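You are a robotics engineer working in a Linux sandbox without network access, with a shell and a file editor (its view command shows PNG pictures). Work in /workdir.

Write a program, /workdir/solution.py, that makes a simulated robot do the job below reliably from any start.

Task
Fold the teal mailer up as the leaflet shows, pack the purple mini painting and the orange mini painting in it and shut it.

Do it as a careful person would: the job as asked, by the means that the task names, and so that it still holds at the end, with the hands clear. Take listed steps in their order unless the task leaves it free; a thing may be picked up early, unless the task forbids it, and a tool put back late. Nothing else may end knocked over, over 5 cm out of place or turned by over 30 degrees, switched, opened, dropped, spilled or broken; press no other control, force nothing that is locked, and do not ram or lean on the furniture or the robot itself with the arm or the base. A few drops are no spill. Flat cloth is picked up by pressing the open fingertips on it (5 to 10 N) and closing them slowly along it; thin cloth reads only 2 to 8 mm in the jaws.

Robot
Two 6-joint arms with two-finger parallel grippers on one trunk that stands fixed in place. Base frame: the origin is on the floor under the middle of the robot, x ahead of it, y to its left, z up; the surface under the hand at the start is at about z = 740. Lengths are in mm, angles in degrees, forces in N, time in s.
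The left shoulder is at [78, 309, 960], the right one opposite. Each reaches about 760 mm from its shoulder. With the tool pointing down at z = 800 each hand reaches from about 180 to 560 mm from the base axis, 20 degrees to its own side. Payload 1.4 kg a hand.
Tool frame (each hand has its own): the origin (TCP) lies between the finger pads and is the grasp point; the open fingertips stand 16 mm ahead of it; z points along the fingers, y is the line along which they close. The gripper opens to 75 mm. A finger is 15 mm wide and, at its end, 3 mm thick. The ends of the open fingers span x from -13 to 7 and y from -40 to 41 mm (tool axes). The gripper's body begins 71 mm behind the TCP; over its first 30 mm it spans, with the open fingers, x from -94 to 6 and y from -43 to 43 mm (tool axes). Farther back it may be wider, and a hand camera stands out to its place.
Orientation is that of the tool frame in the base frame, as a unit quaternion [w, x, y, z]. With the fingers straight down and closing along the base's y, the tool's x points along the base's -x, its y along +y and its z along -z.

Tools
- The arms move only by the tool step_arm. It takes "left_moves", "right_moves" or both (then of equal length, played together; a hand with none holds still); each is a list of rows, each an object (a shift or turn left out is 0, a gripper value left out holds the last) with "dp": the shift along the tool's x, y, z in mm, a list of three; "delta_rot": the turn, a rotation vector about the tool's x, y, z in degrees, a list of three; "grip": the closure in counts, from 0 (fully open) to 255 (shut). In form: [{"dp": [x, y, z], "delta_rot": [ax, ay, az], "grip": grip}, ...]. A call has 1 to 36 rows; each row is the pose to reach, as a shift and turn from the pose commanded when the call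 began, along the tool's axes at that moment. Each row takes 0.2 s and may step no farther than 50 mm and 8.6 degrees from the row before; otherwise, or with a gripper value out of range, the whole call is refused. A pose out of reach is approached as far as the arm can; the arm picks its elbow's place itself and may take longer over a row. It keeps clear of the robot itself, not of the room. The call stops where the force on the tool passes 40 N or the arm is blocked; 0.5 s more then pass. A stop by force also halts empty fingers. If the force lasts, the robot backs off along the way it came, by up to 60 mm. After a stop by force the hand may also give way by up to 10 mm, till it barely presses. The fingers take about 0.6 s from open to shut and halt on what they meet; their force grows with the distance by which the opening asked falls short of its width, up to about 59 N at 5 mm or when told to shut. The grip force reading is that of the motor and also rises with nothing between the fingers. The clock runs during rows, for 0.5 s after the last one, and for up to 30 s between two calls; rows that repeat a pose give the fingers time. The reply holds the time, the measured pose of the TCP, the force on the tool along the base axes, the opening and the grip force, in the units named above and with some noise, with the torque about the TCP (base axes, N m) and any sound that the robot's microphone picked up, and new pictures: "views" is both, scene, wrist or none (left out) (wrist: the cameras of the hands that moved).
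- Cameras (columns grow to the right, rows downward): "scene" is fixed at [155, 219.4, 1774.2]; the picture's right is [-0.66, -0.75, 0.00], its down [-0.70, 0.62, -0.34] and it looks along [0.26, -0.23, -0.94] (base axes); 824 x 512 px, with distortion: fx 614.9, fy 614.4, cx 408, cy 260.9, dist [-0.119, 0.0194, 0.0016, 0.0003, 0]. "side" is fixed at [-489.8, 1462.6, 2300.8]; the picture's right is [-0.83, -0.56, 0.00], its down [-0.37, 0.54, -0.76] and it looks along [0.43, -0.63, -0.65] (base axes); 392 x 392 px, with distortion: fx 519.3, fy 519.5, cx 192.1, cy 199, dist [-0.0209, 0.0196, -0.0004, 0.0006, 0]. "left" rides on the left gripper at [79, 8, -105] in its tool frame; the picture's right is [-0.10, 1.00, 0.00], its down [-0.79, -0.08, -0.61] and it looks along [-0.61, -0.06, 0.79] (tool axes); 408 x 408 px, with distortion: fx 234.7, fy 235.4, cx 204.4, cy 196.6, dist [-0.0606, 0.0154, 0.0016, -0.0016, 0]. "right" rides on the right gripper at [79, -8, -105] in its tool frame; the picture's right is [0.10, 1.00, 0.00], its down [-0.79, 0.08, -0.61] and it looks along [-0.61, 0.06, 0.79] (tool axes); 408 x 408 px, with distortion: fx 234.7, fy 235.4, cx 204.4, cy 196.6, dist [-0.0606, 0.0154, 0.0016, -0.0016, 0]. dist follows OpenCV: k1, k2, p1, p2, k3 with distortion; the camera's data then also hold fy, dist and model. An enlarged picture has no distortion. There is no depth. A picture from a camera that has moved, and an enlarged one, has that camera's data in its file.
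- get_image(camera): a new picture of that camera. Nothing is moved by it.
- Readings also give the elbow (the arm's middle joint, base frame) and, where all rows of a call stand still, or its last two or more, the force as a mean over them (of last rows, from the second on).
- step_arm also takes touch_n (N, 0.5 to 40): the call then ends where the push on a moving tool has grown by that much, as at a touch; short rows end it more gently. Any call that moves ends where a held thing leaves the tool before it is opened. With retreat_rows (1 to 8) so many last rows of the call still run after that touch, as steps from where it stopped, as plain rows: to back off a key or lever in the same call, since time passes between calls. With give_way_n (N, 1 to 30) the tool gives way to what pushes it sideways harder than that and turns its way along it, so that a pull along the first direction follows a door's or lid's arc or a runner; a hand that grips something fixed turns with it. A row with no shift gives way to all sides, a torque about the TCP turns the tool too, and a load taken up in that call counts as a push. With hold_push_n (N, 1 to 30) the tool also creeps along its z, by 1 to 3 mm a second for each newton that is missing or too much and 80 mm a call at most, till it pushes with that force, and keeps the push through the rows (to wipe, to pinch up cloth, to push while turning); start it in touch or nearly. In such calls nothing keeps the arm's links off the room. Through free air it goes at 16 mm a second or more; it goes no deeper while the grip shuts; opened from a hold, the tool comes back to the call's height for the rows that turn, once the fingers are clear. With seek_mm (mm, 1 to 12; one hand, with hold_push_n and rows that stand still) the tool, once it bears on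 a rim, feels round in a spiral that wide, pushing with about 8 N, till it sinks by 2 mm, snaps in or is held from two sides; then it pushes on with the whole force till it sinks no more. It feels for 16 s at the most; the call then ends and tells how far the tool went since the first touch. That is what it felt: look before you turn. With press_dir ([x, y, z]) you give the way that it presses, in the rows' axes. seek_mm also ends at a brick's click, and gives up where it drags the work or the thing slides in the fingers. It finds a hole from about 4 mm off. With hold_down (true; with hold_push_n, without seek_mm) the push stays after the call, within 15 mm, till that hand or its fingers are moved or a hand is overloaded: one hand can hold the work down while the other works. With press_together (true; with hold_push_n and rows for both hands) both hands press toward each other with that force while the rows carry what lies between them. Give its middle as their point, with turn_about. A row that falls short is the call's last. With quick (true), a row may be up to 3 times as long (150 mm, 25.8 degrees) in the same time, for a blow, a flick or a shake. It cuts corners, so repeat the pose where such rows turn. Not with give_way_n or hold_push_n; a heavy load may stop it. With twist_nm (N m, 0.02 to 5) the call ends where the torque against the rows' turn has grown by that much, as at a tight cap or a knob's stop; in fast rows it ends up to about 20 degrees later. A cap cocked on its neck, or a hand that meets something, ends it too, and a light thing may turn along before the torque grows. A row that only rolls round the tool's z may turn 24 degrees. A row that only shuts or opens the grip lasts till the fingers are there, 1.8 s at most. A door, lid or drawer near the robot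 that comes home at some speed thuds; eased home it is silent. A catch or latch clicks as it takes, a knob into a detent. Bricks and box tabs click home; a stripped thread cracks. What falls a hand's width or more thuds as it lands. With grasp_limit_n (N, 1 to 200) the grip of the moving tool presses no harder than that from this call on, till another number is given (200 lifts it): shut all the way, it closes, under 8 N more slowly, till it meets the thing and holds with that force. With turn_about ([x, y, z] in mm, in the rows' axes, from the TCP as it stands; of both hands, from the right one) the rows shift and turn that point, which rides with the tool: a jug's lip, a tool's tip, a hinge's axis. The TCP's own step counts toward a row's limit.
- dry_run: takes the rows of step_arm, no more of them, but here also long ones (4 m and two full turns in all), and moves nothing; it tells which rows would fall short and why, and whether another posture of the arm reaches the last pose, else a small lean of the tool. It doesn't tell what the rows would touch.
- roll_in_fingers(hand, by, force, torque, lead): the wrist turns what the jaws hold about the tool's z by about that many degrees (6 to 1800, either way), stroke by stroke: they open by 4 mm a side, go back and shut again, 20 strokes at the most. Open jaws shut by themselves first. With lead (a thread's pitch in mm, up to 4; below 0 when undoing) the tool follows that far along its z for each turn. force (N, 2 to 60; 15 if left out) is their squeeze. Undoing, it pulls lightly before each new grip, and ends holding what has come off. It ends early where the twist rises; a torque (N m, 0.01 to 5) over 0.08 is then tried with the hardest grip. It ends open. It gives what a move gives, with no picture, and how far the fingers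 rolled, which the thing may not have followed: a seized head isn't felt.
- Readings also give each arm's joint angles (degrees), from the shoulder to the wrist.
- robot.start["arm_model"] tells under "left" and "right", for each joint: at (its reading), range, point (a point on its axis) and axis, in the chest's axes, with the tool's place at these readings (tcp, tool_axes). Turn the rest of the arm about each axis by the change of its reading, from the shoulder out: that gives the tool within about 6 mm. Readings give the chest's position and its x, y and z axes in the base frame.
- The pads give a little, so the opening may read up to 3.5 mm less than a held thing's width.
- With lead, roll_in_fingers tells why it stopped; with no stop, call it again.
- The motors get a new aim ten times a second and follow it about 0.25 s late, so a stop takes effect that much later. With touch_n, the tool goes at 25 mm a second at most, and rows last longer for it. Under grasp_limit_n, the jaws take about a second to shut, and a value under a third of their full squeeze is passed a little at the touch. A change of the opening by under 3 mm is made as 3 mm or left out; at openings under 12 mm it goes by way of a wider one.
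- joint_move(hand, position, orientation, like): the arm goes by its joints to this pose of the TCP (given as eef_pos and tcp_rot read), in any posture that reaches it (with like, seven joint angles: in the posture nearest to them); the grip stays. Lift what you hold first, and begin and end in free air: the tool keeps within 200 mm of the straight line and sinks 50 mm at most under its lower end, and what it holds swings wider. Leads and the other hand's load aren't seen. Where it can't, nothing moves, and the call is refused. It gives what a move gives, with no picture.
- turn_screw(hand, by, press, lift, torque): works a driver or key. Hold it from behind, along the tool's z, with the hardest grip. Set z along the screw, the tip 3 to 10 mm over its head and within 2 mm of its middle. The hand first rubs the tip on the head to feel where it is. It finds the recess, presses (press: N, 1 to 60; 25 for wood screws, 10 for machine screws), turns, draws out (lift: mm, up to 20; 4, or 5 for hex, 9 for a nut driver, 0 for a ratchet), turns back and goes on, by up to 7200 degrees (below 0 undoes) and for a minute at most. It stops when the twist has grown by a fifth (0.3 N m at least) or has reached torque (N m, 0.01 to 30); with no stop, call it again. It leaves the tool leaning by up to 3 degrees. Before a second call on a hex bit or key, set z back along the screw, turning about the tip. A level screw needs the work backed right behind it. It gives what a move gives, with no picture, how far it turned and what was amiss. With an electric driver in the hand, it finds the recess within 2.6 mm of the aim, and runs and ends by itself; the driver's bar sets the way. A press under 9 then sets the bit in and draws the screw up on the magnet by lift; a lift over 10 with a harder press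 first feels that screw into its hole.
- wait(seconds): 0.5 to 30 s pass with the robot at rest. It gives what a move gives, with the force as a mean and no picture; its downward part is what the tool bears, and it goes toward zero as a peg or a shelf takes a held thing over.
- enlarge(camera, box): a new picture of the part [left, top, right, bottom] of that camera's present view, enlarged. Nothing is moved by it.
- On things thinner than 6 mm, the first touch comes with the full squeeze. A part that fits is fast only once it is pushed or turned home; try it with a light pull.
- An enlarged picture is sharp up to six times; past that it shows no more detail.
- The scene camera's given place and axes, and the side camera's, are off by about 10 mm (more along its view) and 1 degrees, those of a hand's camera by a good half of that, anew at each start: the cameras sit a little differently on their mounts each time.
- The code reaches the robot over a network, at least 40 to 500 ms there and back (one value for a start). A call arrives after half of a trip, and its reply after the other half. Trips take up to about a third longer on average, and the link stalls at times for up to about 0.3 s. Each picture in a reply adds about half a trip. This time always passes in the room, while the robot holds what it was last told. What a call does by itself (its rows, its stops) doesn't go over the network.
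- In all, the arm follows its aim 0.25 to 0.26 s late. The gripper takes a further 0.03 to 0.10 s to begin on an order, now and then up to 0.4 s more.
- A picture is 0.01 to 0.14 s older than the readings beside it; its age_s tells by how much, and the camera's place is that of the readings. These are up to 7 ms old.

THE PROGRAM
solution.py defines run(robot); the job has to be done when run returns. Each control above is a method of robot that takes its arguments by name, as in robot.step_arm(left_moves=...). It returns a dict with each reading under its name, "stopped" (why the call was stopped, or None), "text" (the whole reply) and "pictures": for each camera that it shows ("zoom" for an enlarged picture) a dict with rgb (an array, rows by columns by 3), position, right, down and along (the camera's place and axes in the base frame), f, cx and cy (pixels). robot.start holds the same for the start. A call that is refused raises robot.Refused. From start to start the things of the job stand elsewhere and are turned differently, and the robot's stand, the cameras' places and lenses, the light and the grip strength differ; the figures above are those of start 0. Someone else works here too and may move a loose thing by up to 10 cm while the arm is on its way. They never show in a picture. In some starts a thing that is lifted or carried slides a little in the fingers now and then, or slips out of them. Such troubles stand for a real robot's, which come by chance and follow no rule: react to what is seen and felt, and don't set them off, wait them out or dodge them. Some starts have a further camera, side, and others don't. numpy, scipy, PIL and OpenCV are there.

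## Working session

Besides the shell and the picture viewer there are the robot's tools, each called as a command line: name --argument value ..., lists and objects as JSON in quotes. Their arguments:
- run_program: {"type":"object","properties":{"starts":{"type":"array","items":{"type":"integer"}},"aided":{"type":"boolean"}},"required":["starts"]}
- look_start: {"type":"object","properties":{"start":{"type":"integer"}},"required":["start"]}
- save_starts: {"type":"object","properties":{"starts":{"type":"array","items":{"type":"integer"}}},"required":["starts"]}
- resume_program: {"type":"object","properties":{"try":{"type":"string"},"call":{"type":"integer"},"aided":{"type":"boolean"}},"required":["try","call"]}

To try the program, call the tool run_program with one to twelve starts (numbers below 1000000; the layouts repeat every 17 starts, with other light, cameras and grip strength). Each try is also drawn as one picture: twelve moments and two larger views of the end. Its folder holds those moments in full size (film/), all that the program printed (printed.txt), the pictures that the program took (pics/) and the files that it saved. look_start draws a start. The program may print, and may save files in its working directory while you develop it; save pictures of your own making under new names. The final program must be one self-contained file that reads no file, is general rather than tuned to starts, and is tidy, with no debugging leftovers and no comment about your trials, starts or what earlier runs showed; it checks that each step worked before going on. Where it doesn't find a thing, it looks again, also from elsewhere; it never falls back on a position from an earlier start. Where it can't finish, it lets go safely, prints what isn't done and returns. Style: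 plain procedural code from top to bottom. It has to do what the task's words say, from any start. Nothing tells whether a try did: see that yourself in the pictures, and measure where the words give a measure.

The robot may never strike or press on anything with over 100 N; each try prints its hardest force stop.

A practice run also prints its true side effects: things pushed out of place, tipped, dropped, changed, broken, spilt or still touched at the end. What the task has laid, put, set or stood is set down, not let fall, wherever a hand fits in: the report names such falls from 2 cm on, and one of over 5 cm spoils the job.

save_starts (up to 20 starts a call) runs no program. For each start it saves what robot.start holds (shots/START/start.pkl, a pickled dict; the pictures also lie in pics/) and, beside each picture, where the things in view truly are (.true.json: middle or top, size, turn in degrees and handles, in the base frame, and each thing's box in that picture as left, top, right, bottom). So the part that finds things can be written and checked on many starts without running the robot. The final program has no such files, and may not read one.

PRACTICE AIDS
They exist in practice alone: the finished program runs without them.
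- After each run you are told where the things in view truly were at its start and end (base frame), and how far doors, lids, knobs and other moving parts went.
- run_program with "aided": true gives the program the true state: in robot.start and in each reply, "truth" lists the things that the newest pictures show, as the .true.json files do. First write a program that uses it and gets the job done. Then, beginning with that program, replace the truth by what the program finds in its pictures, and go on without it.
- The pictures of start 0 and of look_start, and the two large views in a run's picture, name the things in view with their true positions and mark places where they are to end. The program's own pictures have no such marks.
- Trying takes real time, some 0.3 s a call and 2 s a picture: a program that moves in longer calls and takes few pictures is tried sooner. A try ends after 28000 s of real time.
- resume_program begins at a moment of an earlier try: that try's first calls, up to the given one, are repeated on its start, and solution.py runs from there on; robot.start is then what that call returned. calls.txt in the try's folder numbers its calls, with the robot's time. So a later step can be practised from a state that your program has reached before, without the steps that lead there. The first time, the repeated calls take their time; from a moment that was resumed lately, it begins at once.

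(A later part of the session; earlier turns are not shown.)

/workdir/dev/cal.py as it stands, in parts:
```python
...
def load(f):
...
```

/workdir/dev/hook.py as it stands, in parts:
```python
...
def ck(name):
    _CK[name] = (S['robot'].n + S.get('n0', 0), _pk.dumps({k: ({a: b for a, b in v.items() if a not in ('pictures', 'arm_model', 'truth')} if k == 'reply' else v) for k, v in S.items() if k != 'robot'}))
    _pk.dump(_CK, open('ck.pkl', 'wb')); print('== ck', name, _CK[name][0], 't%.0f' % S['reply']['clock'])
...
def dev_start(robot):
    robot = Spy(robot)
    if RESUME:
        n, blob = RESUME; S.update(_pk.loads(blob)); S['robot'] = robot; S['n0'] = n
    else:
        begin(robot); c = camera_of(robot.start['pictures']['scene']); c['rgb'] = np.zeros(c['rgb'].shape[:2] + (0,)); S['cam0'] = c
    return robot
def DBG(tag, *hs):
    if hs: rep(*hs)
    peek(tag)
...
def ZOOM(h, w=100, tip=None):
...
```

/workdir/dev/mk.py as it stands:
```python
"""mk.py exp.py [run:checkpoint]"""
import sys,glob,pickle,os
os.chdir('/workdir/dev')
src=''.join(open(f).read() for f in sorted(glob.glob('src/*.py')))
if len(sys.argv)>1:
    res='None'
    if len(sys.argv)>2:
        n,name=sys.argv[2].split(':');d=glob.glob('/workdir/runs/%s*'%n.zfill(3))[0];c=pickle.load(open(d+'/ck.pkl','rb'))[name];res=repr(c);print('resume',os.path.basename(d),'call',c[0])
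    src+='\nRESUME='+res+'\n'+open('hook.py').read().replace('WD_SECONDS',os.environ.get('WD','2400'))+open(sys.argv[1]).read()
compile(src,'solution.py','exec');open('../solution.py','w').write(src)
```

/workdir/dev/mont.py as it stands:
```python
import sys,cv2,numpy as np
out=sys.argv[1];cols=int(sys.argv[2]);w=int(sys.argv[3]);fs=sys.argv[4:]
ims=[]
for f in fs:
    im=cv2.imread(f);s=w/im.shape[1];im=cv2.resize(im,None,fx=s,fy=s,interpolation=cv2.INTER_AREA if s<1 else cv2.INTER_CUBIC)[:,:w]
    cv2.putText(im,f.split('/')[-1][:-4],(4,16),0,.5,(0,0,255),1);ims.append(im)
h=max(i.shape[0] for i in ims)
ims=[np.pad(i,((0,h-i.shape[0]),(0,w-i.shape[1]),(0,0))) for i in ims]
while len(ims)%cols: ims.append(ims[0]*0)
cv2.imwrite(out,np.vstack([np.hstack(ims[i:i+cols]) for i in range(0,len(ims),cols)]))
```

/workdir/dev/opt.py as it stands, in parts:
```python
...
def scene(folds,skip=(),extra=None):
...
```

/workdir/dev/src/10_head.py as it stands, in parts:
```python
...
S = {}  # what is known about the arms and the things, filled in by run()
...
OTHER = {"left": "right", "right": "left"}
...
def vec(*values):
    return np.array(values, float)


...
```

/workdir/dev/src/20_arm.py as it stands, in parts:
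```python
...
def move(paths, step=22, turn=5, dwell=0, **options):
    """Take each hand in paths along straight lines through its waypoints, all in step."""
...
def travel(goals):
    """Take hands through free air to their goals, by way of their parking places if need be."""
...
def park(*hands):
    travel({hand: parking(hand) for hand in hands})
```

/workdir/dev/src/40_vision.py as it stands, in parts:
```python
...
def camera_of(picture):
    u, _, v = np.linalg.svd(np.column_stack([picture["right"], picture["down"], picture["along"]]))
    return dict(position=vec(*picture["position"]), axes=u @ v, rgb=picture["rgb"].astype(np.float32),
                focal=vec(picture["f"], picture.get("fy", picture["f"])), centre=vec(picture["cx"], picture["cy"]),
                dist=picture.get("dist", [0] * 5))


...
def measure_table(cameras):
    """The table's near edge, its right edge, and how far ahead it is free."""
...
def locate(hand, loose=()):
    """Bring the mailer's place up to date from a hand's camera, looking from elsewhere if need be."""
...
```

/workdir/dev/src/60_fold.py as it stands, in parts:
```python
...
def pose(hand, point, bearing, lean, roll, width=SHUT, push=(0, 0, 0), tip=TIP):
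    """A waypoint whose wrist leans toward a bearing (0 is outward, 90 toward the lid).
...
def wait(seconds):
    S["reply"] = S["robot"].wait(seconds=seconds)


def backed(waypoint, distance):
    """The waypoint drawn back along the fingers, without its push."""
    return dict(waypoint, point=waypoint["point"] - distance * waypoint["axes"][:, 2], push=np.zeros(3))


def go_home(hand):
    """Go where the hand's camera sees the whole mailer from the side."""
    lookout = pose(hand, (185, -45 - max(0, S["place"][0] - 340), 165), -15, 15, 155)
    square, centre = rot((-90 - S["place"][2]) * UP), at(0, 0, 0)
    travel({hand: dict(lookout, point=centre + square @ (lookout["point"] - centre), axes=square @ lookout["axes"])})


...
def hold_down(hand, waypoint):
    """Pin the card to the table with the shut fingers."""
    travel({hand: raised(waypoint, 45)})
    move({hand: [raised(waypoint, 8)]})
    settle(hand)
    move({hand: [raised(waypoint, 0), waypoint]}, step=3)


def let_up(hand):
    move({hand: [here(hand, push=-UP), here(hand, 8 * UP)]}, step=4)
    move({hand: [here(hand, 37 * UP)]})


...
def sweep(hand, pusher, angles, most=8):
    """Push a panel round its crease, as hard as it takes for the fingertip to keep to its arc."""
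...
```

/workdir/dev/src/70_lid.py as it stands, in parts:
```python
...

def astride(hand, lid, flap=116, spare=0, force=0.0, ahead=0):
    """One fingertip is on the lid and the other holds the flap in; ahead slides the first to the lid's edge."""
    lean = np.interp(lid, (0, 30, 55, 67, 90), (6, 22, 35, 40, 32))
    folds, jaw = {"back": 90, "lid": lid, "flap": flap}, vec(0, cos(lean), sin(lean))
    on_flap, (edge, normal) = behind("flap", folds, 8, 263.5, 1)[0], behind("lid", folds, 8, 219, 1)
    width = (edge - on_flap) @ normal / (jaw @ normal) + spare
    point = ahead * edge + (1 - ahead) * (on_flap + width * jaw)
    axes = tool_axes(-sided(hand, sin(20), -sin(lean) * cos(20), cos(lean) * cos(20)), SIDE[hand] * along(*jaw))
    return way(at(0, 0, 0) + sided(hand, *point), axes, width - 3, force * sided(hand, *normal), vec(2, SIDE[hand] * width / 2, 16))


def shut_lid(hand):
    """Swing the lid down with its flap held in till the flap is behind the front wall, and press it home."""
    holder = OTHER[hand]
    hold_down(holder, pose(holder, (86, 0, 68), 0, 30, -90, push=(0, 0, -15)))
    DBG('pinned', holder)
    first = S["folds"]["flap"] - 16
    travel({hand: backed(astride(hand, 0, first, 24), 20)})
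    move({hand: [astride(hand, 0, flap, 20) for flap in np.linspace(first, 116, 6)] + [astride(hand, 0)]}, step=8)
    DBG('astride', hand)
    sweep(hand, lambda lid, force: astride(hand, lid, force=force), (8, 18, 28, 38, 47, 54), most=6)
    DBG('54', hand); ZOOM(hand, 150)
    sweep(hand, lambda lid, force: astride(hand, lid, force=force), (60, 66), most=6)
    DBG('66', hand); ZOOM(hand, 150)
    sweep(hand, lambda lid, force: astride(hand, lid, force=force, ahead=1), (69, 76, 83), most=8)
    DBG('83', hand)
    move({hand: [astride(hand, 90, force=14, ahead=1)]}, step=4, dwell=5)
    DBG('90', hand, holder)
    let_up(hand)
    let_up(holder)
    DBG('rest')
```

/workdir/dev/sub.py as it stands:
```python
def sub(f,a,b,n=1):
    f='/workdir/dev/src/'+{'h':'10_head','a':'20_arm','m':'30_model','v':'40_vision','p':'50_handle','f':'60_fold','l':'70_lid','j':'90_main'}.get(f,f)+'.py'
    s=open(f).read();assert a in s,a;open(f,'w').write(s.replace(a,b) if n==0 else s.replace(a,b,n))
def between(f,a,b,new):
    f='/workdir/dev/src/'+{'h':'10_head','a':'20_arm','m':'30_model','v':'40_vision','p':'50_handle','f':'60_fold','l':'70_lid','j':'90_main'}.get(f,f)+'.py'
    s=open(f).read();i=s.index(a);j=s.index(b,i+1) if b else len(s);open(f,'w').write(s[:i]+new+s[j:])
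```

```bash
cd /workdir/runs; ls | tail -5; d=$(ls -d 068*); ls $d $d/film $d/pics | head -80; tail -40 $d/printed.txt; tail -12 $d/calls.txt | cut -c1-250
```

```text
064_start11
065_start11
066_start11
067_start11
068_start11
068_start11:
calls.txt
film
film.png
pics
printed.txt
solution.py
z01.png
z02.png

068_start11/film:
00_1248s.png
01_1248s.png
02_1248s.png
03_1248s.png
04_1248s.png
05_1248s.png
06_1299s.png
07_1299s.png
08_1299s.png
09_1299s.png
10_1299s.png
11_1299s.png

068_start11/pics:
810_zoom.json
810_zoom.png
813_right.json
813_right.png
820_zoom.json
820_zoom.png
823_zoom.json
823_zoom.png
832_zoom.json
832_zoom.png
833_zoom.json
833_zoom.png
836_zoom.json
836_zoom.png
837_zoom.json
837_zoom.png
841_zoom.json
841_zoom.png
[361.1   6.3 -88.2] 87.30713499587604 67.1501751836656
   t1272 r [86.2 -0.8 69.1] e[ 0.2 -0.8  1.1] o0.0/32.3
  T1272 pinned box [355.0, 1.0, 741.0] -89.0 0 BW=89 FW=90 LIW=97 LLW=92 LOW=90 LWTp=82 RFE=90 RIW=96 RLW=85 ROW=90 RWTp=83 TF=66
   t1278 l [ -8.9  65.  172.1] e[-0.9  3.5  5.3] o36.2/0.7
  T1278 astride box [355.0, 1.0, 741.0] -89.0 0 BW=89 FW=90 LBE=90 LIW=97 LLW=92 LOW=90 LWTp=82 RFE=90 RIW=96 RLW=85 ROW=90 RWTp=83 TF=108
[8:F0.9 e-1,1,5][18:F1.1 e1,3,6][28:F1.5 e1,4,7][28:F1.7 e1,3,6][28:F2.0 e1,3,6][38:F2.3 e1,2,4][47:F2.4 e2,-0,2][54:F1.8 e1,-3,-5]   t1289 l [ -7.2 -12.6 113.4] e[ 0.8 -3.5 -4.9] o36.5/2.0
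  T1289 54 box [355.0, 1.0, 741.0] -89.0 0 BW=91 FW=90 LBE=90 LIW=97 LLW=92 LOW=90 LWTp=82 L=58 RFE=90 RIW=96 RLW=89 ROW=90 RWTp=83 TF=107
   t1289 l [ -7.2 -12.6 113.4] e[ 0.8 -3.5 -4.9] o36.5/2.0
[60:F0.7 e1,-3,-3][66:F0.5 e1,-2,-2]   t1292 l [ -7.1 -15.8  99.5] e[ 0.9 -1.9 -1.7] o40.5/1.8
  T1292 66 box [355.0, 1.0, 741.0] -89.0 0 BW=91 FW=90 LBE=90 LFE=90 LIW=97 LLW=92 LOW=90 LWTp=82 L=67 RFE=90 RIW=96 RLW=89 ROW=90 RWTp=83 TF=107
   t1292 l [ -7.1 -15.8  99.5] e[ 0.9 -1.9 -1.7] o40.5/1.8
[69:F0.9 e0,4,1][76:F0.9 e-1,3,1][83:F0.5 e-0,1,-1]   t1297 l [ -8.4 -40.5  80.3] e[-0.4  1.2 -1.2] o55.4/0.2
  T1297 83 box [355.0, 1.0, 741.0] -89.0 0 BW=91 FW=90 LBE=90 LFE=90 LIW=97 LLW=92 LOW=90 LWTp=82 L=82 RFE=90 RIW=96 RLW=89 ROW=90 RWTp=83 TF=96
  >> stopped in row 3 (left hand): the arm was blocked (hand on something outside); the commanded pose is now the measured one
Traceback (most recent call last):
  File "solution.py", line 1637, in run
    shut_lid('left'); ck('shut')
    ~~~~~~~~^^^^^^^^
  File "solution.py", line 1529, in shut_lid
    move({hand: [astride(hand, 90, force=14, ahead=1)]}, step=4, dwell=5)
    ~~~~^^^^^^^^^^^^^^^^^^^^^^^^^^^^^^^^^^^^^^^^^^^^^^^^^^^^^^^^^^^^^^^^^
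  File "solution.py", line 276, in move
    send({hand: own + own[-1:] * dwell for hand, own in rows.items()}, **options)
    ~~~~^^^^^^^^^^^^^^^^^^^^^^^^^^^^^^^^^^^^^^^^^^^^^^^^^^^^^^^^^^^^^^^^^^^^^^^^^
  File "solution.py", line 248, in send
    raise Trouble("a move was cut short: %s" % (reply["stopped"] or "out of reach"))
<run_path>.Trouble: a move was cut short: stopped in row 3 (left hand): the arm was blocked (hand on something outside); the commanded pose is now the measured one
744 1288.7 s step_arm
745 1288.9 s enlarge
746 1289.3 s enlarge
747 1291.1 s step_arm
748 1292.2 s step_arm
749 1292.5 s enlarge
750 1292.9 s enlarge
751 1294.5 s step_arm
752 1295.9 s step_arm
753 1297.2 s step_arm
754 1297.5 s enlarge
755 1298.9 s step_arm
```

View /workdir/runs/068_start11/film.png

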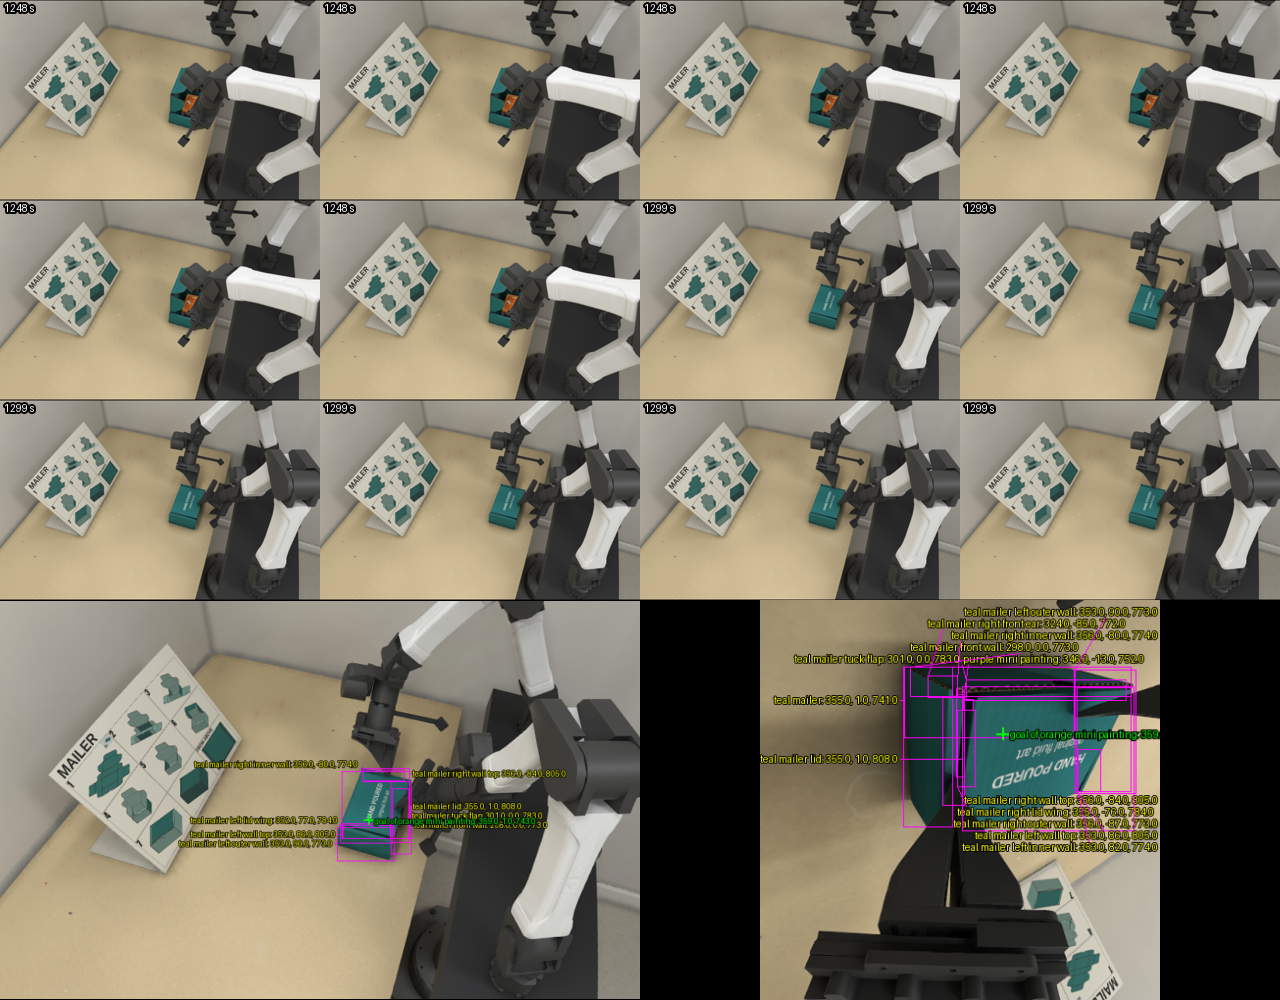

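```bash
cd /workdir/runs/068_start11; python3 ../../dev/mont.py /tmp/m.png 3 520 z01.png z02.png pics/832_zoom.png pics/836_zoom.png pics/841_zoom.png film/11_1299s.png
```

```text
(no output)
```

View /tmp/m.png

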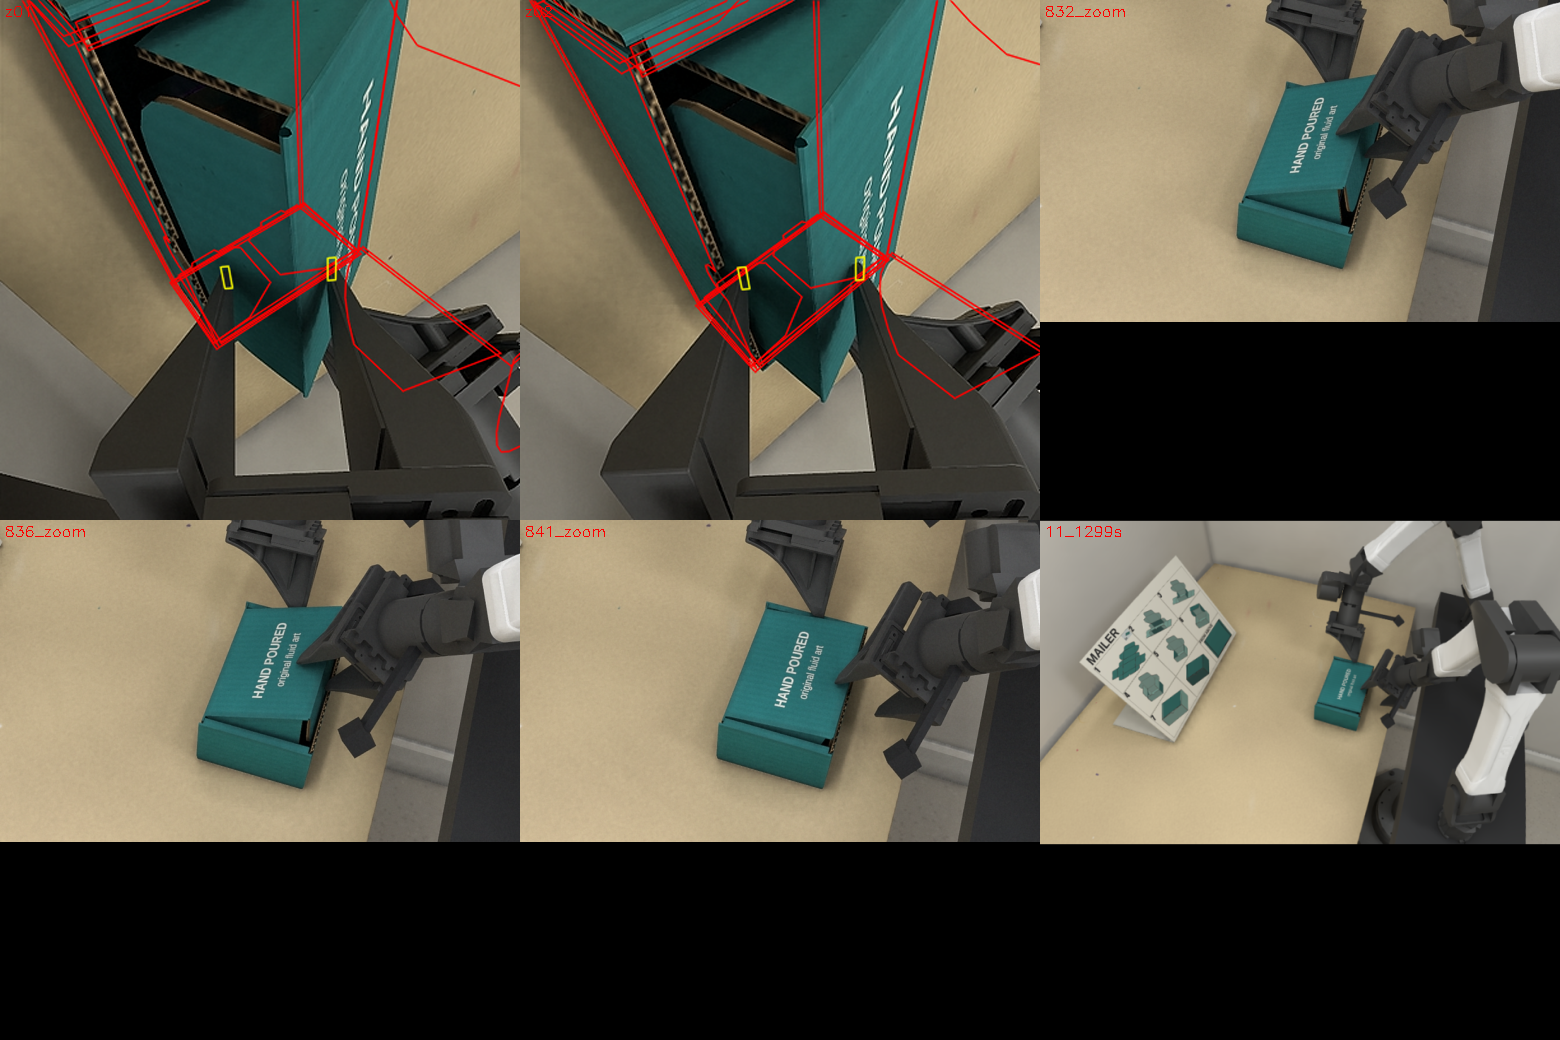

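```bash
cd /workdir/dev; cat > /tmp/e.py <<'EOF'
from sub import *
between('l','def shut_lid(hand):',None,'''def shut_lid(hand):
    """Swing the lid down with its flap held in till the flap is behind the front wall."""
    holder = OTHER[hand]
    hold_down(holder, pose(holder, (86, 0, 68), 0, 30, -90, push=(0, 0, -15)))
    DBG('pinned', holder)
    first = S["folds"]["flap"] - 16
    travel({hand: backed(astride(hand, 0, first, 24), 20)})
    move({hand: [astride(hand, 0, flap, 20) for flap in np.linspace(first, 118, 6)] + [astride(hand, 0)]}, step=8)
    DBG('astride', hand)
    sweep(hand, lambda lid, force: astride(hand, lid, force=force), (8, 18, 28, 38, 47, 54), most=6)
    DBG('54', hand)
    sweep(hand, lambda lid, force: astride(hand, lid, force=force), (60, 66), most=6)
    DBG('66', hand)
    sweep(hand, lambda lid, force: astride(hand, lid, force=force, ahead=1), (69, 76, 83), most=5)
    DBG('83', hand)
    let_up(hand)
    let_up(holder)
    S["folds"].update(lid=82, flap=92)
    DBG('rest')


def press_lid(hand):
    hold_down(hand, pose(hand, (0, -46, 68), 0, 25, -90, push=(0, 0, -12)))
    wait(3)
    DBG('pressed', hand)
    let_up(hand)
    S["folds"].update(lid=90, flap=90)
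    DBG('rest')
''')
sub('l','flap=116','flap=119')
EOF
python3 /tmp/e.py
cat > x1.py <<'EOF'
def run(robot):
    dev_start(robot)
    S['folds'].update({'front':89,'back':90,'right wing':88,'left wing':90})
    park('left'); go_home('right'); locate('right',['lid','flap','left wing']); print(S['place'],S['folds']['left wing'],S['folds']['flap'])
    shut_lid('left'); ck('shut')
    park('left'); go_home('right'); locate('right',['lid']); print(S['place'],S['folds']['lid']); ZOOM('right',120)
    press_lid('right'); ck('pressed')
    park('left'); go_home('right'); locate('right',['lid']); print(S['place'],S['folds']['lid']); ZOOM('right',120); wait(20); DBG('later')
EOF
python3 mk.py x1.py 66:wing2
```

```text
resume 066_start11 call 723Traceback (most recent call last):
  File "/tmp/e.py", line 1, in <module>
    from sub import *
ModuleNotFoundError: No module named 'sub'
```

resume_program --try "066_start11" --call 723 --aided true

```text
start 11: the program crashed; ended at 1298 s after 30 calls; force stops 0; side effects: gift box right roll is still touched; picture: runs/069_start11/film.png
truly, at the start (base frame, mm): teal mailer middle [405.0, 61.0, 741.0], turned -70.0 degrees; purple mini painting middle [314.0, -186.0, 749.0], turned -115.0 degrees; teal mailer inside top [409.0, 62.0, 743.0], turned -70.0 degrees; orange mini painting middle [477.0, -279.0, 749.0], turned 2.0 degrees; teal mailer left front ear middle [285.0, 134.0, 741.0], turned to -0.0 degrees (shut 90.0, open 0.0); teal mailer front wall middle [323.0, 30.0, 741.0], turned to 0.0 degrees (shut 90.0, open 0.0); teal mailer left outer wall middle [363.0, 173.0, 741.0], turned to -0.0 degrees (shut 90.0, open 0.0); teal mailer left wall top middle [351.0, 206.0, 741.0],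 turned to 0.0 degrees (shut 90.0, open 0.0); teal mailer right front ear middle [362.0, -72.0, 741.0], turned to -0.0 degrees (shut 90.0, open 0.0); teal mailer left inner wall middle [339.0, 238.0, 741.0], turned to 0.0 degrees (shut 90.0, open 0.0); teal mailer right inner wall middle [471.0, -117.0, 741.0], turned to 0.0 degrees (shut 90.0, open 0.0); teal mailer left back ear middle [448.0, 194.0, 741.0], turned to 0.0 degrees (shut 90.0, open 0.0); teal mailer right wall top middle [459.0, -84.0, 741.0], turned to 0.0 degrees (shut 90.0, open 0.0); teal mailer back wall middle [488.0, 91.0, 741.0], turned to -0.0 degrees (shut 90.0, open 0.0); teal mailer right outer wall middle [447.0, -52.0, 741.0], turned to -0.0 degrees (shut 90.0, open 0.0); teal mailer right back ear middle [524.0, -12.0, 741.0], turned to 0.0 degrees (shut 90.0, open 0.0)
truly, at the end (base frame, mm): teal mailer middle [355.0, 1.0, 741.0], turned -89.0 degrees; purple mini painting middle [346.0, -13.0, 752.0], turned -87.0 degrees; teal mailer inside top [359.0, 1.0, 743.0], turned -89.0 degrees; orange mini painting middle [347.0, -14.0, 770.0], turned 92.0 degrees; teal mailer right wall top middle [356.0, -84.0, 805.0], turned to 83.2 degrees (shut 90.0, open 0.0); teal mailer tuck flap middle [301.0, 0.0, 781.0], turned to 93.0 degrees (shut 90.0, open 0.0); teal mailer right lid wing middle [355.0, -76.0, 783.0], turned to 88.9 degrees (shut 90.0, open 0.0); teal mailer front wall middle [298.0, 0.0, 773.0], turned to 89.3 degrees (shut 90.0, open 0.0); teal mailer right inner wall middle [356.0, -80.0, 774.0], turned to 96.1 degrees (shut 90.0, open 0.0); teal mailer right outer wall middle [356.0, -88.0, 773.0], turned to 89.6 degrees (shut 90.0, open 0.0); teal mailer right front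 ear middle [324.0, -85.0, 772.0], turned to 89.5 degrees (shut 90.0, open 0.0); teal mailer lid middle [355.0, 1.0, 807.0], turned to 86.5 degrees (shut 90.0, open 0.0); teal mailer left lid wing middle [352.0, 77.0, 783.0], turned to 92.0 degrees (shut 90.0, open 0.0); teal mailer left wall top middle [353.0, 86.0, 805.0], turned to 81.9 degrees (shut 90.0, open 0.0); teal mailer left inner wall middle [353.0, 82.0, 774.0], turned to 97.3 degrees (shut 90.0, open 0.0); teal mailer left outer wall middle [353.0, 89.0, 773.0], turned to 89.6 degrees (shut 90.0, open 0.0)
truly, parts that move: teal mailer left front ear turns from 90 (shut) to 0 (open) degrees: -0 at the start, -0 to 89.5 on the way, 89.5 at the end; teal mailer front wall turns from 90 (shut) to 0 (open) degrees: 0 at the start, 0 to 89.5 on the way, 89.3 at the end; teal mailer left outer wall turns from 90 (shut) to 0 (open) degrees: -0 at the start, -0 to 89.6 on the way, 89.6 at the end; teal mailer left wall top turns from 90 (shut) to 0 (open) degrees: 0 at the start, 0 to 81.9 on the way, 81.9 at the end; teal mailer right front ear turns from 90 (shut) to 0 (open) degrees: -0 at the start, -0 to 89.5 on the way, 89.5 at the end; teal mailer left inner wall turns from 90 (shut) to 0 (open) degrees: 0 at the start, 0 to 97.4 on the way, 97.3 at the end; teal mailer right inner wall turns from 90 (shut) to 0 (open) degrees: 0 at the start, 0 to 96.1 on the way, 96.1 at the end; teal mailer left back ear turns from 90 (shut) to 0 (open) degrees: 0 at the start, 0 to 89.5 on the way, 89.5 at the end
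 67.18172447917604
   t1270 r [86.6  0.7 68.6] e[0.6 0.7 0.6] o0.0/32.3
  T1270 pinned box [355.0, 1.0, 741.0] -89.0 0 BW=89 FW=90 LIW=97 LLW=92 LOW=90 LWTp=82 RFE=90 RIW=96 RLW=85 ROW=90 RWTp=83 TF=66
   t1276 l [ -7.7  66.1 174.1] e[0.3 4.6 7.2] o36.2/0.0
  T1276 astride box [355.0, 1.0, 741.0] -89.0 0 BW=89 FW=90 LBE=90 LIW=97 LLW=92 LOW=90 LWTp=82 RFE=90 RIW=96 RLW=85 ROW=90 RWTp=83 TF=105
[8:F0.8 e1,1,7][18:F1.0 e1,3,6][28:F1.4 e1,4,6][28:F1.7 e2,3,5][38:F2.1 e2,3,6][38:F2.2 e2,1,4][47:F2.3 e2,-1,2][54:F1.9 e1,-3,-4]   t1287 l [ -6.9 -12.2 114.4] e[ 1.1 -3.1 -3.8] o36.5/2.2
  T1287 54 box [355.0, 1.0, 741.0] -89.0 0 BW=91 FW=90 LBE=90 LIW=97 LLW=92 LOW=90 LWTp=82 L=58 RFE=90 RIW=96 RLW=88 ROW=90 RWTp=83 TF=108
   t1287 l [ -6.9 -12.2 114.4] e[ 1.1 -3.1 -3.8] o36.5/2.2
[60:F0.7 e1,-2,-2][66:F0.7 e1,-2,-0]   t1290 l [ -6.7 -15.6 100.8] e[ 1.3 -1.7 -0.4] o38.9/1.8
  T1290 66 box [355.0, 1.0, 741.0] -89.0 0 BW=91 FW=90 LBE=90 LFE=90 LIW=97 LLW=92 LOW=90 LWTp=82 L=67 RFE=90 RIW=96 RLW=88 ROW=90 RWTp=83 TF=107
   t1290 l [ -6.7 -15.6 100.8] e[ 1.3 -1.7 -0.4] o38.9/1.8
[69:F1.3 e-2,4,3][76:F1.0 e-2,2,-1][83:F0.6 e-0,2,-1]   t1296 l [ -8.3 -39.7  80.5] e[-0.3  2.  -1. ] o55.6/0.4
  T1296 83 box [355.0, 1.0, 741.0] -89.0 0 BW=91 FW=89 LBE=90 LFE=90 LIW=97 LLW=92 LOW=90 LWTp=82 L=82 RFE=90 RIW=96 RLW=89 ROW=90 RWTp=83 TF=96
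  >> stopped in row 3 (left hand): the arm was blocked (hand on something outside); the commanded pose is now the measured one
Traceback (most recent call last):
  File "solution.py", line 1637, in run
    shut_lid('left'); ck('shut')
    ~~~~~~~~^^^^^^^^
  File "solution.py", line 1529, in shut_lid
    move({hand: [astride(hand, 90, force=14, ahead=1)]}, step=4, dwell=5)
    ~~~~^^^^^^^^^^^^^^^^^^^^^^^^^^^^^^^^^^^^^^^^^^^^^^^^^^^^^^^^^^^^^^^^^
  File "solution.py", line 276, in move
    send({hand: own + own[-1:] * dwell for hand, own in rows.items()}, **options)
    ~~~~^^^^^^^^^^^^^^^^^^^^^^^^^^^^^^^^^^^^^^^^^^^^^^^^^^^^^^^^^^^^^^^^^^^^^^^^^
  File "solution.py", line 248, in send
    raise Trouble("a move was cut short: %s" % (reply["stopped"] or "out of reach"))
<run_path>.Trouble: a move was cut short: stopped in row 3 (left hand): the arm was blocked (hand on something outside); the commanded pose is now the measured one
```

```bash
cd /workdir/dev; rm -f ../solution.py; PYTHONPATH=. python3 /tmp/e.py && python3 mk.py x1.py 66:wing2
```

```text
resume 066_start11 call 723
```

resume_program --try "066_start11" --call 723 --aided true

```text
start 11: the program ran to its end; ended at 1365 s after 56 calls; force stops 0; side effects: none; picture: runs/070_start11/film.png
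truly, at the start (base frame, mm): teal mailer middle [405.0, 61.0, 741.0], turned -70.0 degrees; purple mini painting middle [314.0, -186.0, 749.0], turned -115.0 degrees; teal mailer inside top [409.0, 62.0, 743.0], turned -70.0 degrees; orange mini painting middle [477.0, -279.0, 749.0], turned 2.0 degrees; teal mailer left front ear middle [285.0, 134.0, 741.0], turned to -0.0 degrees (shut 90.0, open 0.0); teal mailer front wall middle [323.0, 30.0, 741.0], turned to 0.0 degrees (shut 90.0, open 0.0); teal mailer left outer wall middle [363.0, 173.0, 741.0], turned to -0.0 degrees (shut 90.0, open 0.0); teal mailer left wall top middle [351.0, 206.0, 741.0], turned to 0.0 degrees (shut 90.0, open 0.0); teal mailer right front ear middle [362.0, -72.0, 741.0], turned to -0.0 degrees (shut 90.0, open 0.0); teal mailer left inner wall middle [339.0, 238.0, 741.0], turned to 0.0 degrees (shut 90.0, open 0.0); teal mailer right inner wall middle [471.0, -117.0, 741.0], turned to 0.0 degrees (shut 90.0, open 0.0); teal mailer left back ear middle [448.0, 194.0, 741.0], turned to 0.0 degrees (shut 90.0, open 0.0); teal mailer right wall top middle [459.0, -84.0, 741.0], turned to 0.0 degrees (shut 90.0, open 0.0); teal mailer back wall middle [488.0, 91.0, 741.0], turned to -0.0 degrees (shut 90.0, open 0.0); teal mailer right outer wall middle [447.0, -52.0, 741.0], turned to -0.0 degrees (shut 90.0, open 0.0); teal mailer right back ear middle [524.0, -12.0, 741.0], turned to 0.0 degrees (shut 90.0, open 0.0)
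truly, at the end (base frame, mm): teal mailer middle [355.0, 1.0, 741.0], turned -89.0 degrees; purple mini painting middle [346.0, -13.0, 752.0], turned -87.0 degrees; teal mailer inside top [359.0, 1.0, 743.0], turned -89.0 degrees; orange mini painting middle [347.0, -14.0, 770.0], turned 92.0 degrees; teal mailer right wall top middle [356.0, -84.0, 805.0], turned to 83.2 degrees (shut 90.0, open 0.0); teal mailer right front ear middle [324.0, -85.0, 772.0], turned to 89.5 degrees (shut 90.0, open 0.0); teal mailer right outer wall middle [356.0, -87.0, 773.0], turned to 89.6 degrees (shut 90.0, open 0.0); teal mailer right lid wing middle [357.0, -76.0, 779.0], turned to 89.1 degrees (shut 90.0, open 0.0); teal mailer right inner wall middle [356.0, -80.0, 774.0], turned to 96.1 degrees (shut 90.0, open 0.0); teal mailer lid middle [355.0, 1.0, 802.0], turned to 91.4 degrees (shut 90.0, open 0.0); teal mailer front wall middle [298.0, 0.0, 773.0], turned to 89.3 degrees (shut 90.0, open 0.0); teal mailer tuck flap middle [301.0, 0.0, 772.0], turned to 88.2 degrees (shut 90.0, open 0.0); teal mailer left wall top middle [353.0, 86.0, 805.0], turned to 81.9 degrees (shut 90.0, open 0.0); teal mailer back wall middle [411.0, 2.0, 773.0], turned to 91.0 degrees (shut 90.0, open 0.0); teal mailer left outer wall middle [353.0, 90.0, 773.0], turned to 89.6 degrees (shut 90.0, open 0.0); teal mailer left inner wall middle [353.0, 82.0, 774.0], turned to 97.3 degrees (shut 90.0, open 0.0)
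truly, parts that move: teal mailer left front ear turns from 90 (shut) to 0 (open) degrees: -0 at the start, -0 to -0 on the way, -0 at the end; teal mailer front wall turns from 90 (shut) to 0 (open) degrees: 0 at the start, 0 to 89.5 on the way, 89.3 at the end; teal mailer left outer wall turns from 90 (shut) to 0 (open) degrees: -0 at the start, -0 to 89.6 on the way, 89.6 at the end; teal mailer left wall top turns from 90 (shut) to 0 (open) degrees: 0 at the start, 0 to 81.9 on the way, 81.9 at the end; teal mailer right front ear turns from 90 (shut) to 0 (open) degrees: -0 at the start, -0 to 90 on the way, 89.5 at the end; teal mailer left inner wall turns from 90 (shut) to 0 (open) degrees: 0 at the start, 0 to 97.4 on the way, 97.3 at the end; teal mailer right inner wall turns from 90 (shut) to 0 (open) degrees: 0 at the start, 0 to 96.1 on the way, 96.1 at the end; teal mailer left back ear turns from 90 (shut) to 0 (open) degrees: 0 at the start, 0 to 89.5 on the way, 89.5 at the end
[361.5   6.1 -88.2] 87.8319952634048 67.10279570306146
   t1272 r [85.5  0.4 68.8] e[-0.5  0.4  0.8] o0.0/32.4
  T1272 pinned box [355.0, 1.0, 741.0] -89.0 0 BW=89 FW=90 LIW=97 LLW=92 LOW=90 LWTp=82 RFE=90 RIW=96 RLW=85 ROW=90 RWTp=83 TF=66
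   t1279 l [ -8.3  65.4 170. ] e[-0.3  3.9  4.9] o35.1/0.3
  T1279 astride box [355.0, 1.0, 741.0] -89.0 0 BW=89 FW=90 LBE=90 LIW=97 LLW=92 LOW=90 LWTp=82 RFE=90 RIW=96 RLW=85 ROW=90 RWTp=83 TF=112
[8:F0.9 e-0,1,5][18:F1.1 e1,3,7][18:F1.2 e1,2,5][28:F1.5 e1,3,6][28:F1.8 e1,3,6][28:F2.1 e1,3,5][38:F2.3 e1,2,4][47:F2.3 e2,-1,1][54:F1.8 e1,-3,-4]   t1291 l [ -7.1 -10.8 113.1] e[ 0.9 -3.  -4.3] o36.5/1.7
  T1291 54 box [355.0, 1.0, 741.0] -89.0 0 BW=91 FW=90 LBE=90 LIW=97 LLW=92 LOW=90 LWTp=82 L=57 RFE=90 RIW=96 RLW=89 ROW=90 RWTp=83 TF=112
[60:F0.7 e1,-3,-3][66:F0.5 e1,-2,-2]   t1294 l [ -7.  -14.6  98.7] e[ 1.  -2.1 -1.9] o37.8/1.9
  T1294 66 box [355.0, 1.0, 741.0] -89.0 0 BW=91 FW=90 LBE=90 LIW=97 LLW=92 LOW=90 LWTp=82 L=68 RFE=90 RIW=96 RLW=89 ROW=90 RWTp=83 TF=112
[69:F1.0 e-1,4,0][76:F0.9 e-2,3,1][83:F0.6 e-1,1,-1]   t1300 l [ -8.6 -40.3  80.8] e[-0.6  1.5 -0.7] o54.8/0.2
  T1300 83 box [355.0, 1.0, 741.0] -89.0 0 BW=91 FW=90 LBE=90 LIW=97 LLW=92 LOW=90 LWTp=82 L=82 RFE=90 RIW=96 RLW=89 ROW=90 RWTp=83 TF=97
  T1307 rest box [355.0, 1.0, 741.0] -89.0 0 BW=91 FW=90 LBE=90 LIW=97 LLW=92 LOW=90 LWTp=82 L=82 RFE=90 RIW=96 RLW=89 ROW=90 RWTp=83 TF=97
== ck shut 758 t1307
[362.2   6.5 -88.1] 82.7527876376195
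   t1318 r [183.1 -73.2 167. ] e[0.  0.1 2. ] o0.0/33.0
   t1333 r [  1.1 -45.5  65. ] e[ 1.1  0.5 -3. ] o0.0/32.3
  T1333 pressed box [355.0, 1.0, 741.0] -89.0 0 BW=91 FW=89 LBE=90 LIW=97 LLW=92 LOW=90 LWTp=82 L=91 RFE=90 RIW=96 RLW=89 ROW=90 RWTp=83 TF=88
  T1338 rest box [355.0, 1.0, 741.0] -89.0 0 BW=91 FW=89 LBE=90 LIW=97 LLW=92 LOW=90 LWTp=82 L=91 RFE=90 RIW=96 RLW=89 ROW=90 RWTp=83 TF=88
== ck pressed 773 t1338
[361.8   6.8 -87.9] 85.49571915942296
   t1343 r [181.1 -70.8 163.7] e[-1.7  2.6 -1.3] o0.0/32.2
  T1365 later box [355.0, 1.0, 741.0] -89.0 0 BW=91 FW=89 LBE=90 LIW=97 LLW=92 LOW=90 LWTp=82 L=91 RFE=90 RIW=96 RLW=89 ROW=90 RWTp=83 TF=88
```

```bash
cd /workdir/runs; grep -h ">>" */printed.txt | sed 's/[0-9]\+/N/g' | sort | uniq -c | sort -rn | head -20; grep -l joint_move */solution.py | head; cat ../tab.py | head -30; ls ../shots/0 ../shots/0/pics
```

```text
     23   >> stops so far: N, the hardest at N N
      9   >> right hand out of reach, approached as far as the arm can: row N (row N: the arm would meet the other arm; short by N.N mm and N.N degrees)
      7   >> the right forearm leant on something, up to N N
      6   >> right hand out of reach, approached as far as the arm can: row N (row N: the arm would meet the robot's body; short by N.N mm and N.N degrees)
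      2   >> stopped in row N (right hand): the held thing left the tool; the commanded pose is now the measured one
      2   >> stopped in row N (left hand): the arm was blocked (hand on something outside); the commanded pose is now the measured one
      2   >> left hand out of reach, approached as far as the arm can: row N (row N: the arm would meet the robot's body; short by N.N mm and N.N degrees)
      2   >> left hand out of reach, approached as far as the arm can: row N (row N: the arm would meet the other arm; short by N.N mm and N.N degrees)
      2   >> heard: click, click
      1 [N:FN.N eN,N,N][N:FN.N eN,N,N]  >> the right forearm leant on something, up to N N
      1 [N:FN.N eN,N,N]  >> the right forearm leant on something, up to N N
      1 [N:FN.N e-N,-N,-N][N:FN.N e-N,N,-N]  >> left hand out of reach, approached as far as the arm can: row N (row N: the arm would meet the robot's body; short by N.N mm and N.N degrees)
      1   >> stopped in row N (right hand): the force on the tool passed its limit at N N (the readings are from after the stop); the commanded pose is now the measured one
      1   >> stopped in row N (right hand): the arm was blocked (hand on something outside); the commanded pose is now the measured one
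      1   >> stopped in row N (left hand): the force on the tool passed its limit at N N (the readings are from after the stop); the commanded pose is now the measured one
      1   >> right hand out of reach, approached as far as the arm can: row N (row N: joint N at its end (N is at the shoulder); short by N.N mm and N.N degrees)
import json,glob,pickle,numpy as np
for s in range(17):
    T={}
    for f in glob.glob(f'shots/{s}/pics/*.true.json'):
        for t in json.load(open(f))['things']: T[t['name']]=t
    st=pickle.load(open(f'shots/{s}/start.pkl','rb'))
    m=T.get('teal mailer')
    print(s,m['centre'],m['size'],m['yaw'],[ (T[n]['centre'],T[n]['size'],T[n]['yaw']) if n in T else None for n in ('purple mini painting','orange mini painting')], st['pictures']['scene']['position'],st['pictures']['scene']['f'],list(st['pictures']), st['left_eef_pos'],st['right_eef_pos'],st['chest position'])
    if s in(0,4,13):
        c=np.array(m['centre']);a=np.radians(m['yaw']);R=np.array([[np.cos(a),-np.sin(a),0],[np.sin(a),np.cos(a),0],[0,0,1]])
        for n,t in T.items():
            if 'pivot' in t: print('   ',n,(R.T@(t['centre']-c)).round(0),(R.T@(t['pivot']-c)).round(0),(R.T@t['axis']).round(1),[(R.T@(h-c)).round(0) for h in t.get('handles',[])],t['shut_open'])
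            else: print('   ',n,t)
../shots/0:
pics
start.pkl

../shots/0/pics:
000_left.json
000_left.png
000_left.true.json
000_right.json
000_right.png
000_right.true.json
000_scene.json
000_scene.png
000_scene.true.json
000_side.json
000_side.png
000_side.true.json
```

```bash
cd /workdir/dev; cat > tb.py <<'EOF'
from clr import *
import pickle,json
for s in range(17):
    st=pickle.load(open(f'../shots/{s}/start.pkl','rb'))
    cams=[camera_of(st['pictures'][n]) for n in ('left','right','scene')]
    tr=json.load(open(glob.glob(f'../shots/{s}/pics/*scene.true.json')[0]))
    tr=tr if isinstance(tr,list) else tr['things']
    T={t['name']:t for t in tr}
    m=T['teal mailer'];S['place']=vec(*m['centre'][:2],m['yaw'])
    measure_table(cams)
    print(s,S['place'],{k:int(v) for k,v in S['table'].items()},[(n[:1],T[n]['centre'][:2],T[n]['yaw']) for n in T if 'painting' in n and 'goal' not in n],[n for n in T if 'mailer' not in n and 'painting' not in n])
EOF
python3 tb.py
```

```text
0 [412.  61. -79.] {'near': 220, 'far': 750, 'right': -585} [('p', [296.0, -256.0], 50.0), ('o', [457.0, -276.0], -26.0)] []
1 [ 335.  201. -132.] {'near': 145, 'far': 665, 'right': -525} [('p', [255.0, -224.0], 115.0), ('o', [385.0, -144.0], 16.0)] []
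2 [400. 217. -26.] {'near': 210, 'far': 565, 'right': -410} [('p', [333.0, -202.0], -55.0), ('o', [576.0, -34.0], 76.0)] []
3 [ 306.  155. -166.] {'near': 95, 'far': 625, 'right': -500} [('p', [208.0, -163.0], -17.0), ('o', [463.0, -170.0], 66.0)] []
4 [316.  67. -66.] {'near': 160, 'far': 690, 'right': -545} [('p', [338.0, -314.0], -49.0), ('o', [482.0, -229.0], 84.0)] []
5 [280.  42. -84.] {'near': 155, 'far': 675, 'right': -565} [('p', [244.0, -334.0], 78.0), ('o', [521.0, -201.0], 18.0)] []
6 [454. 139.  49.] {'near': 275, 'far': 795, 'right': -480} [('p', [551.0, -137.0], 64.0), ('o', [407.0, -123.0], 76.0)] []
7 [ 323.  199. -108.] {'near': 190, 'far': 750, 'right': -425} [('p', [353.0, -182.0], -9.0), ('o', [553.0, -90.0], 62.0)] []
8 [337. 148. -81.] {'near': 185, 'far': 660, 'right': -445} [('p', [231.0, -116.0], 81.0), ('o', [424.0, -203.0], 102.0)] []
9 [358. 193. -69.] {'near': 200, 'far': 680, 'right': -445} [('p', [413.0, -178.0], -68.0), ('o', [555.0, -47.0], -26.0)] []
10 [380.  -3. -65.] {'near': 135, 'far': 725, 'right': -525} [('p', [250.0, -315.0], -98.0), ('o', [203.0, -148.0], -61.0)] []
11 [405.  61. -70.] {'near': 215, 'far': 730, 'right': -495} [('p', [314.0, -186.0], -115.0), ('o', [477.0, -279.0], 2.0)] []
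12 [307. 132. -55.] {'near': 165, 'far': 705, 'right': -500} [('p', [292.0, -189.0], 66.0), ('o', [410.0, -179.0], 63.0)] []
13 [ 406.  162. -101.] {'near': 215, 'far': 745, 'right': -540} [('p', [425.0, -284.0], -94.0), ('o', [561.0, -176.0], 108.0)] []
14 [352. 299. -97.] {'near': 170, 'far': 630, 'right': -430} [('p', [445.0, -45.0], -46.0), ('o', [274.0, -7.0], 51.0)] []
15 [416.  43. -92.] {'near': 275, 'far': 820, 'right': -575} [('p', [426.0, -284.0], -79.0), ('o', [589.0, -198.0], 7.0)] []
16 [494.  83.  12.] {'near': 250, 'far': 815, 'right': -445} [('p', [361.0, -220.0], 56.0), ('o', [617.0, -93.0], 36.0)] []
```

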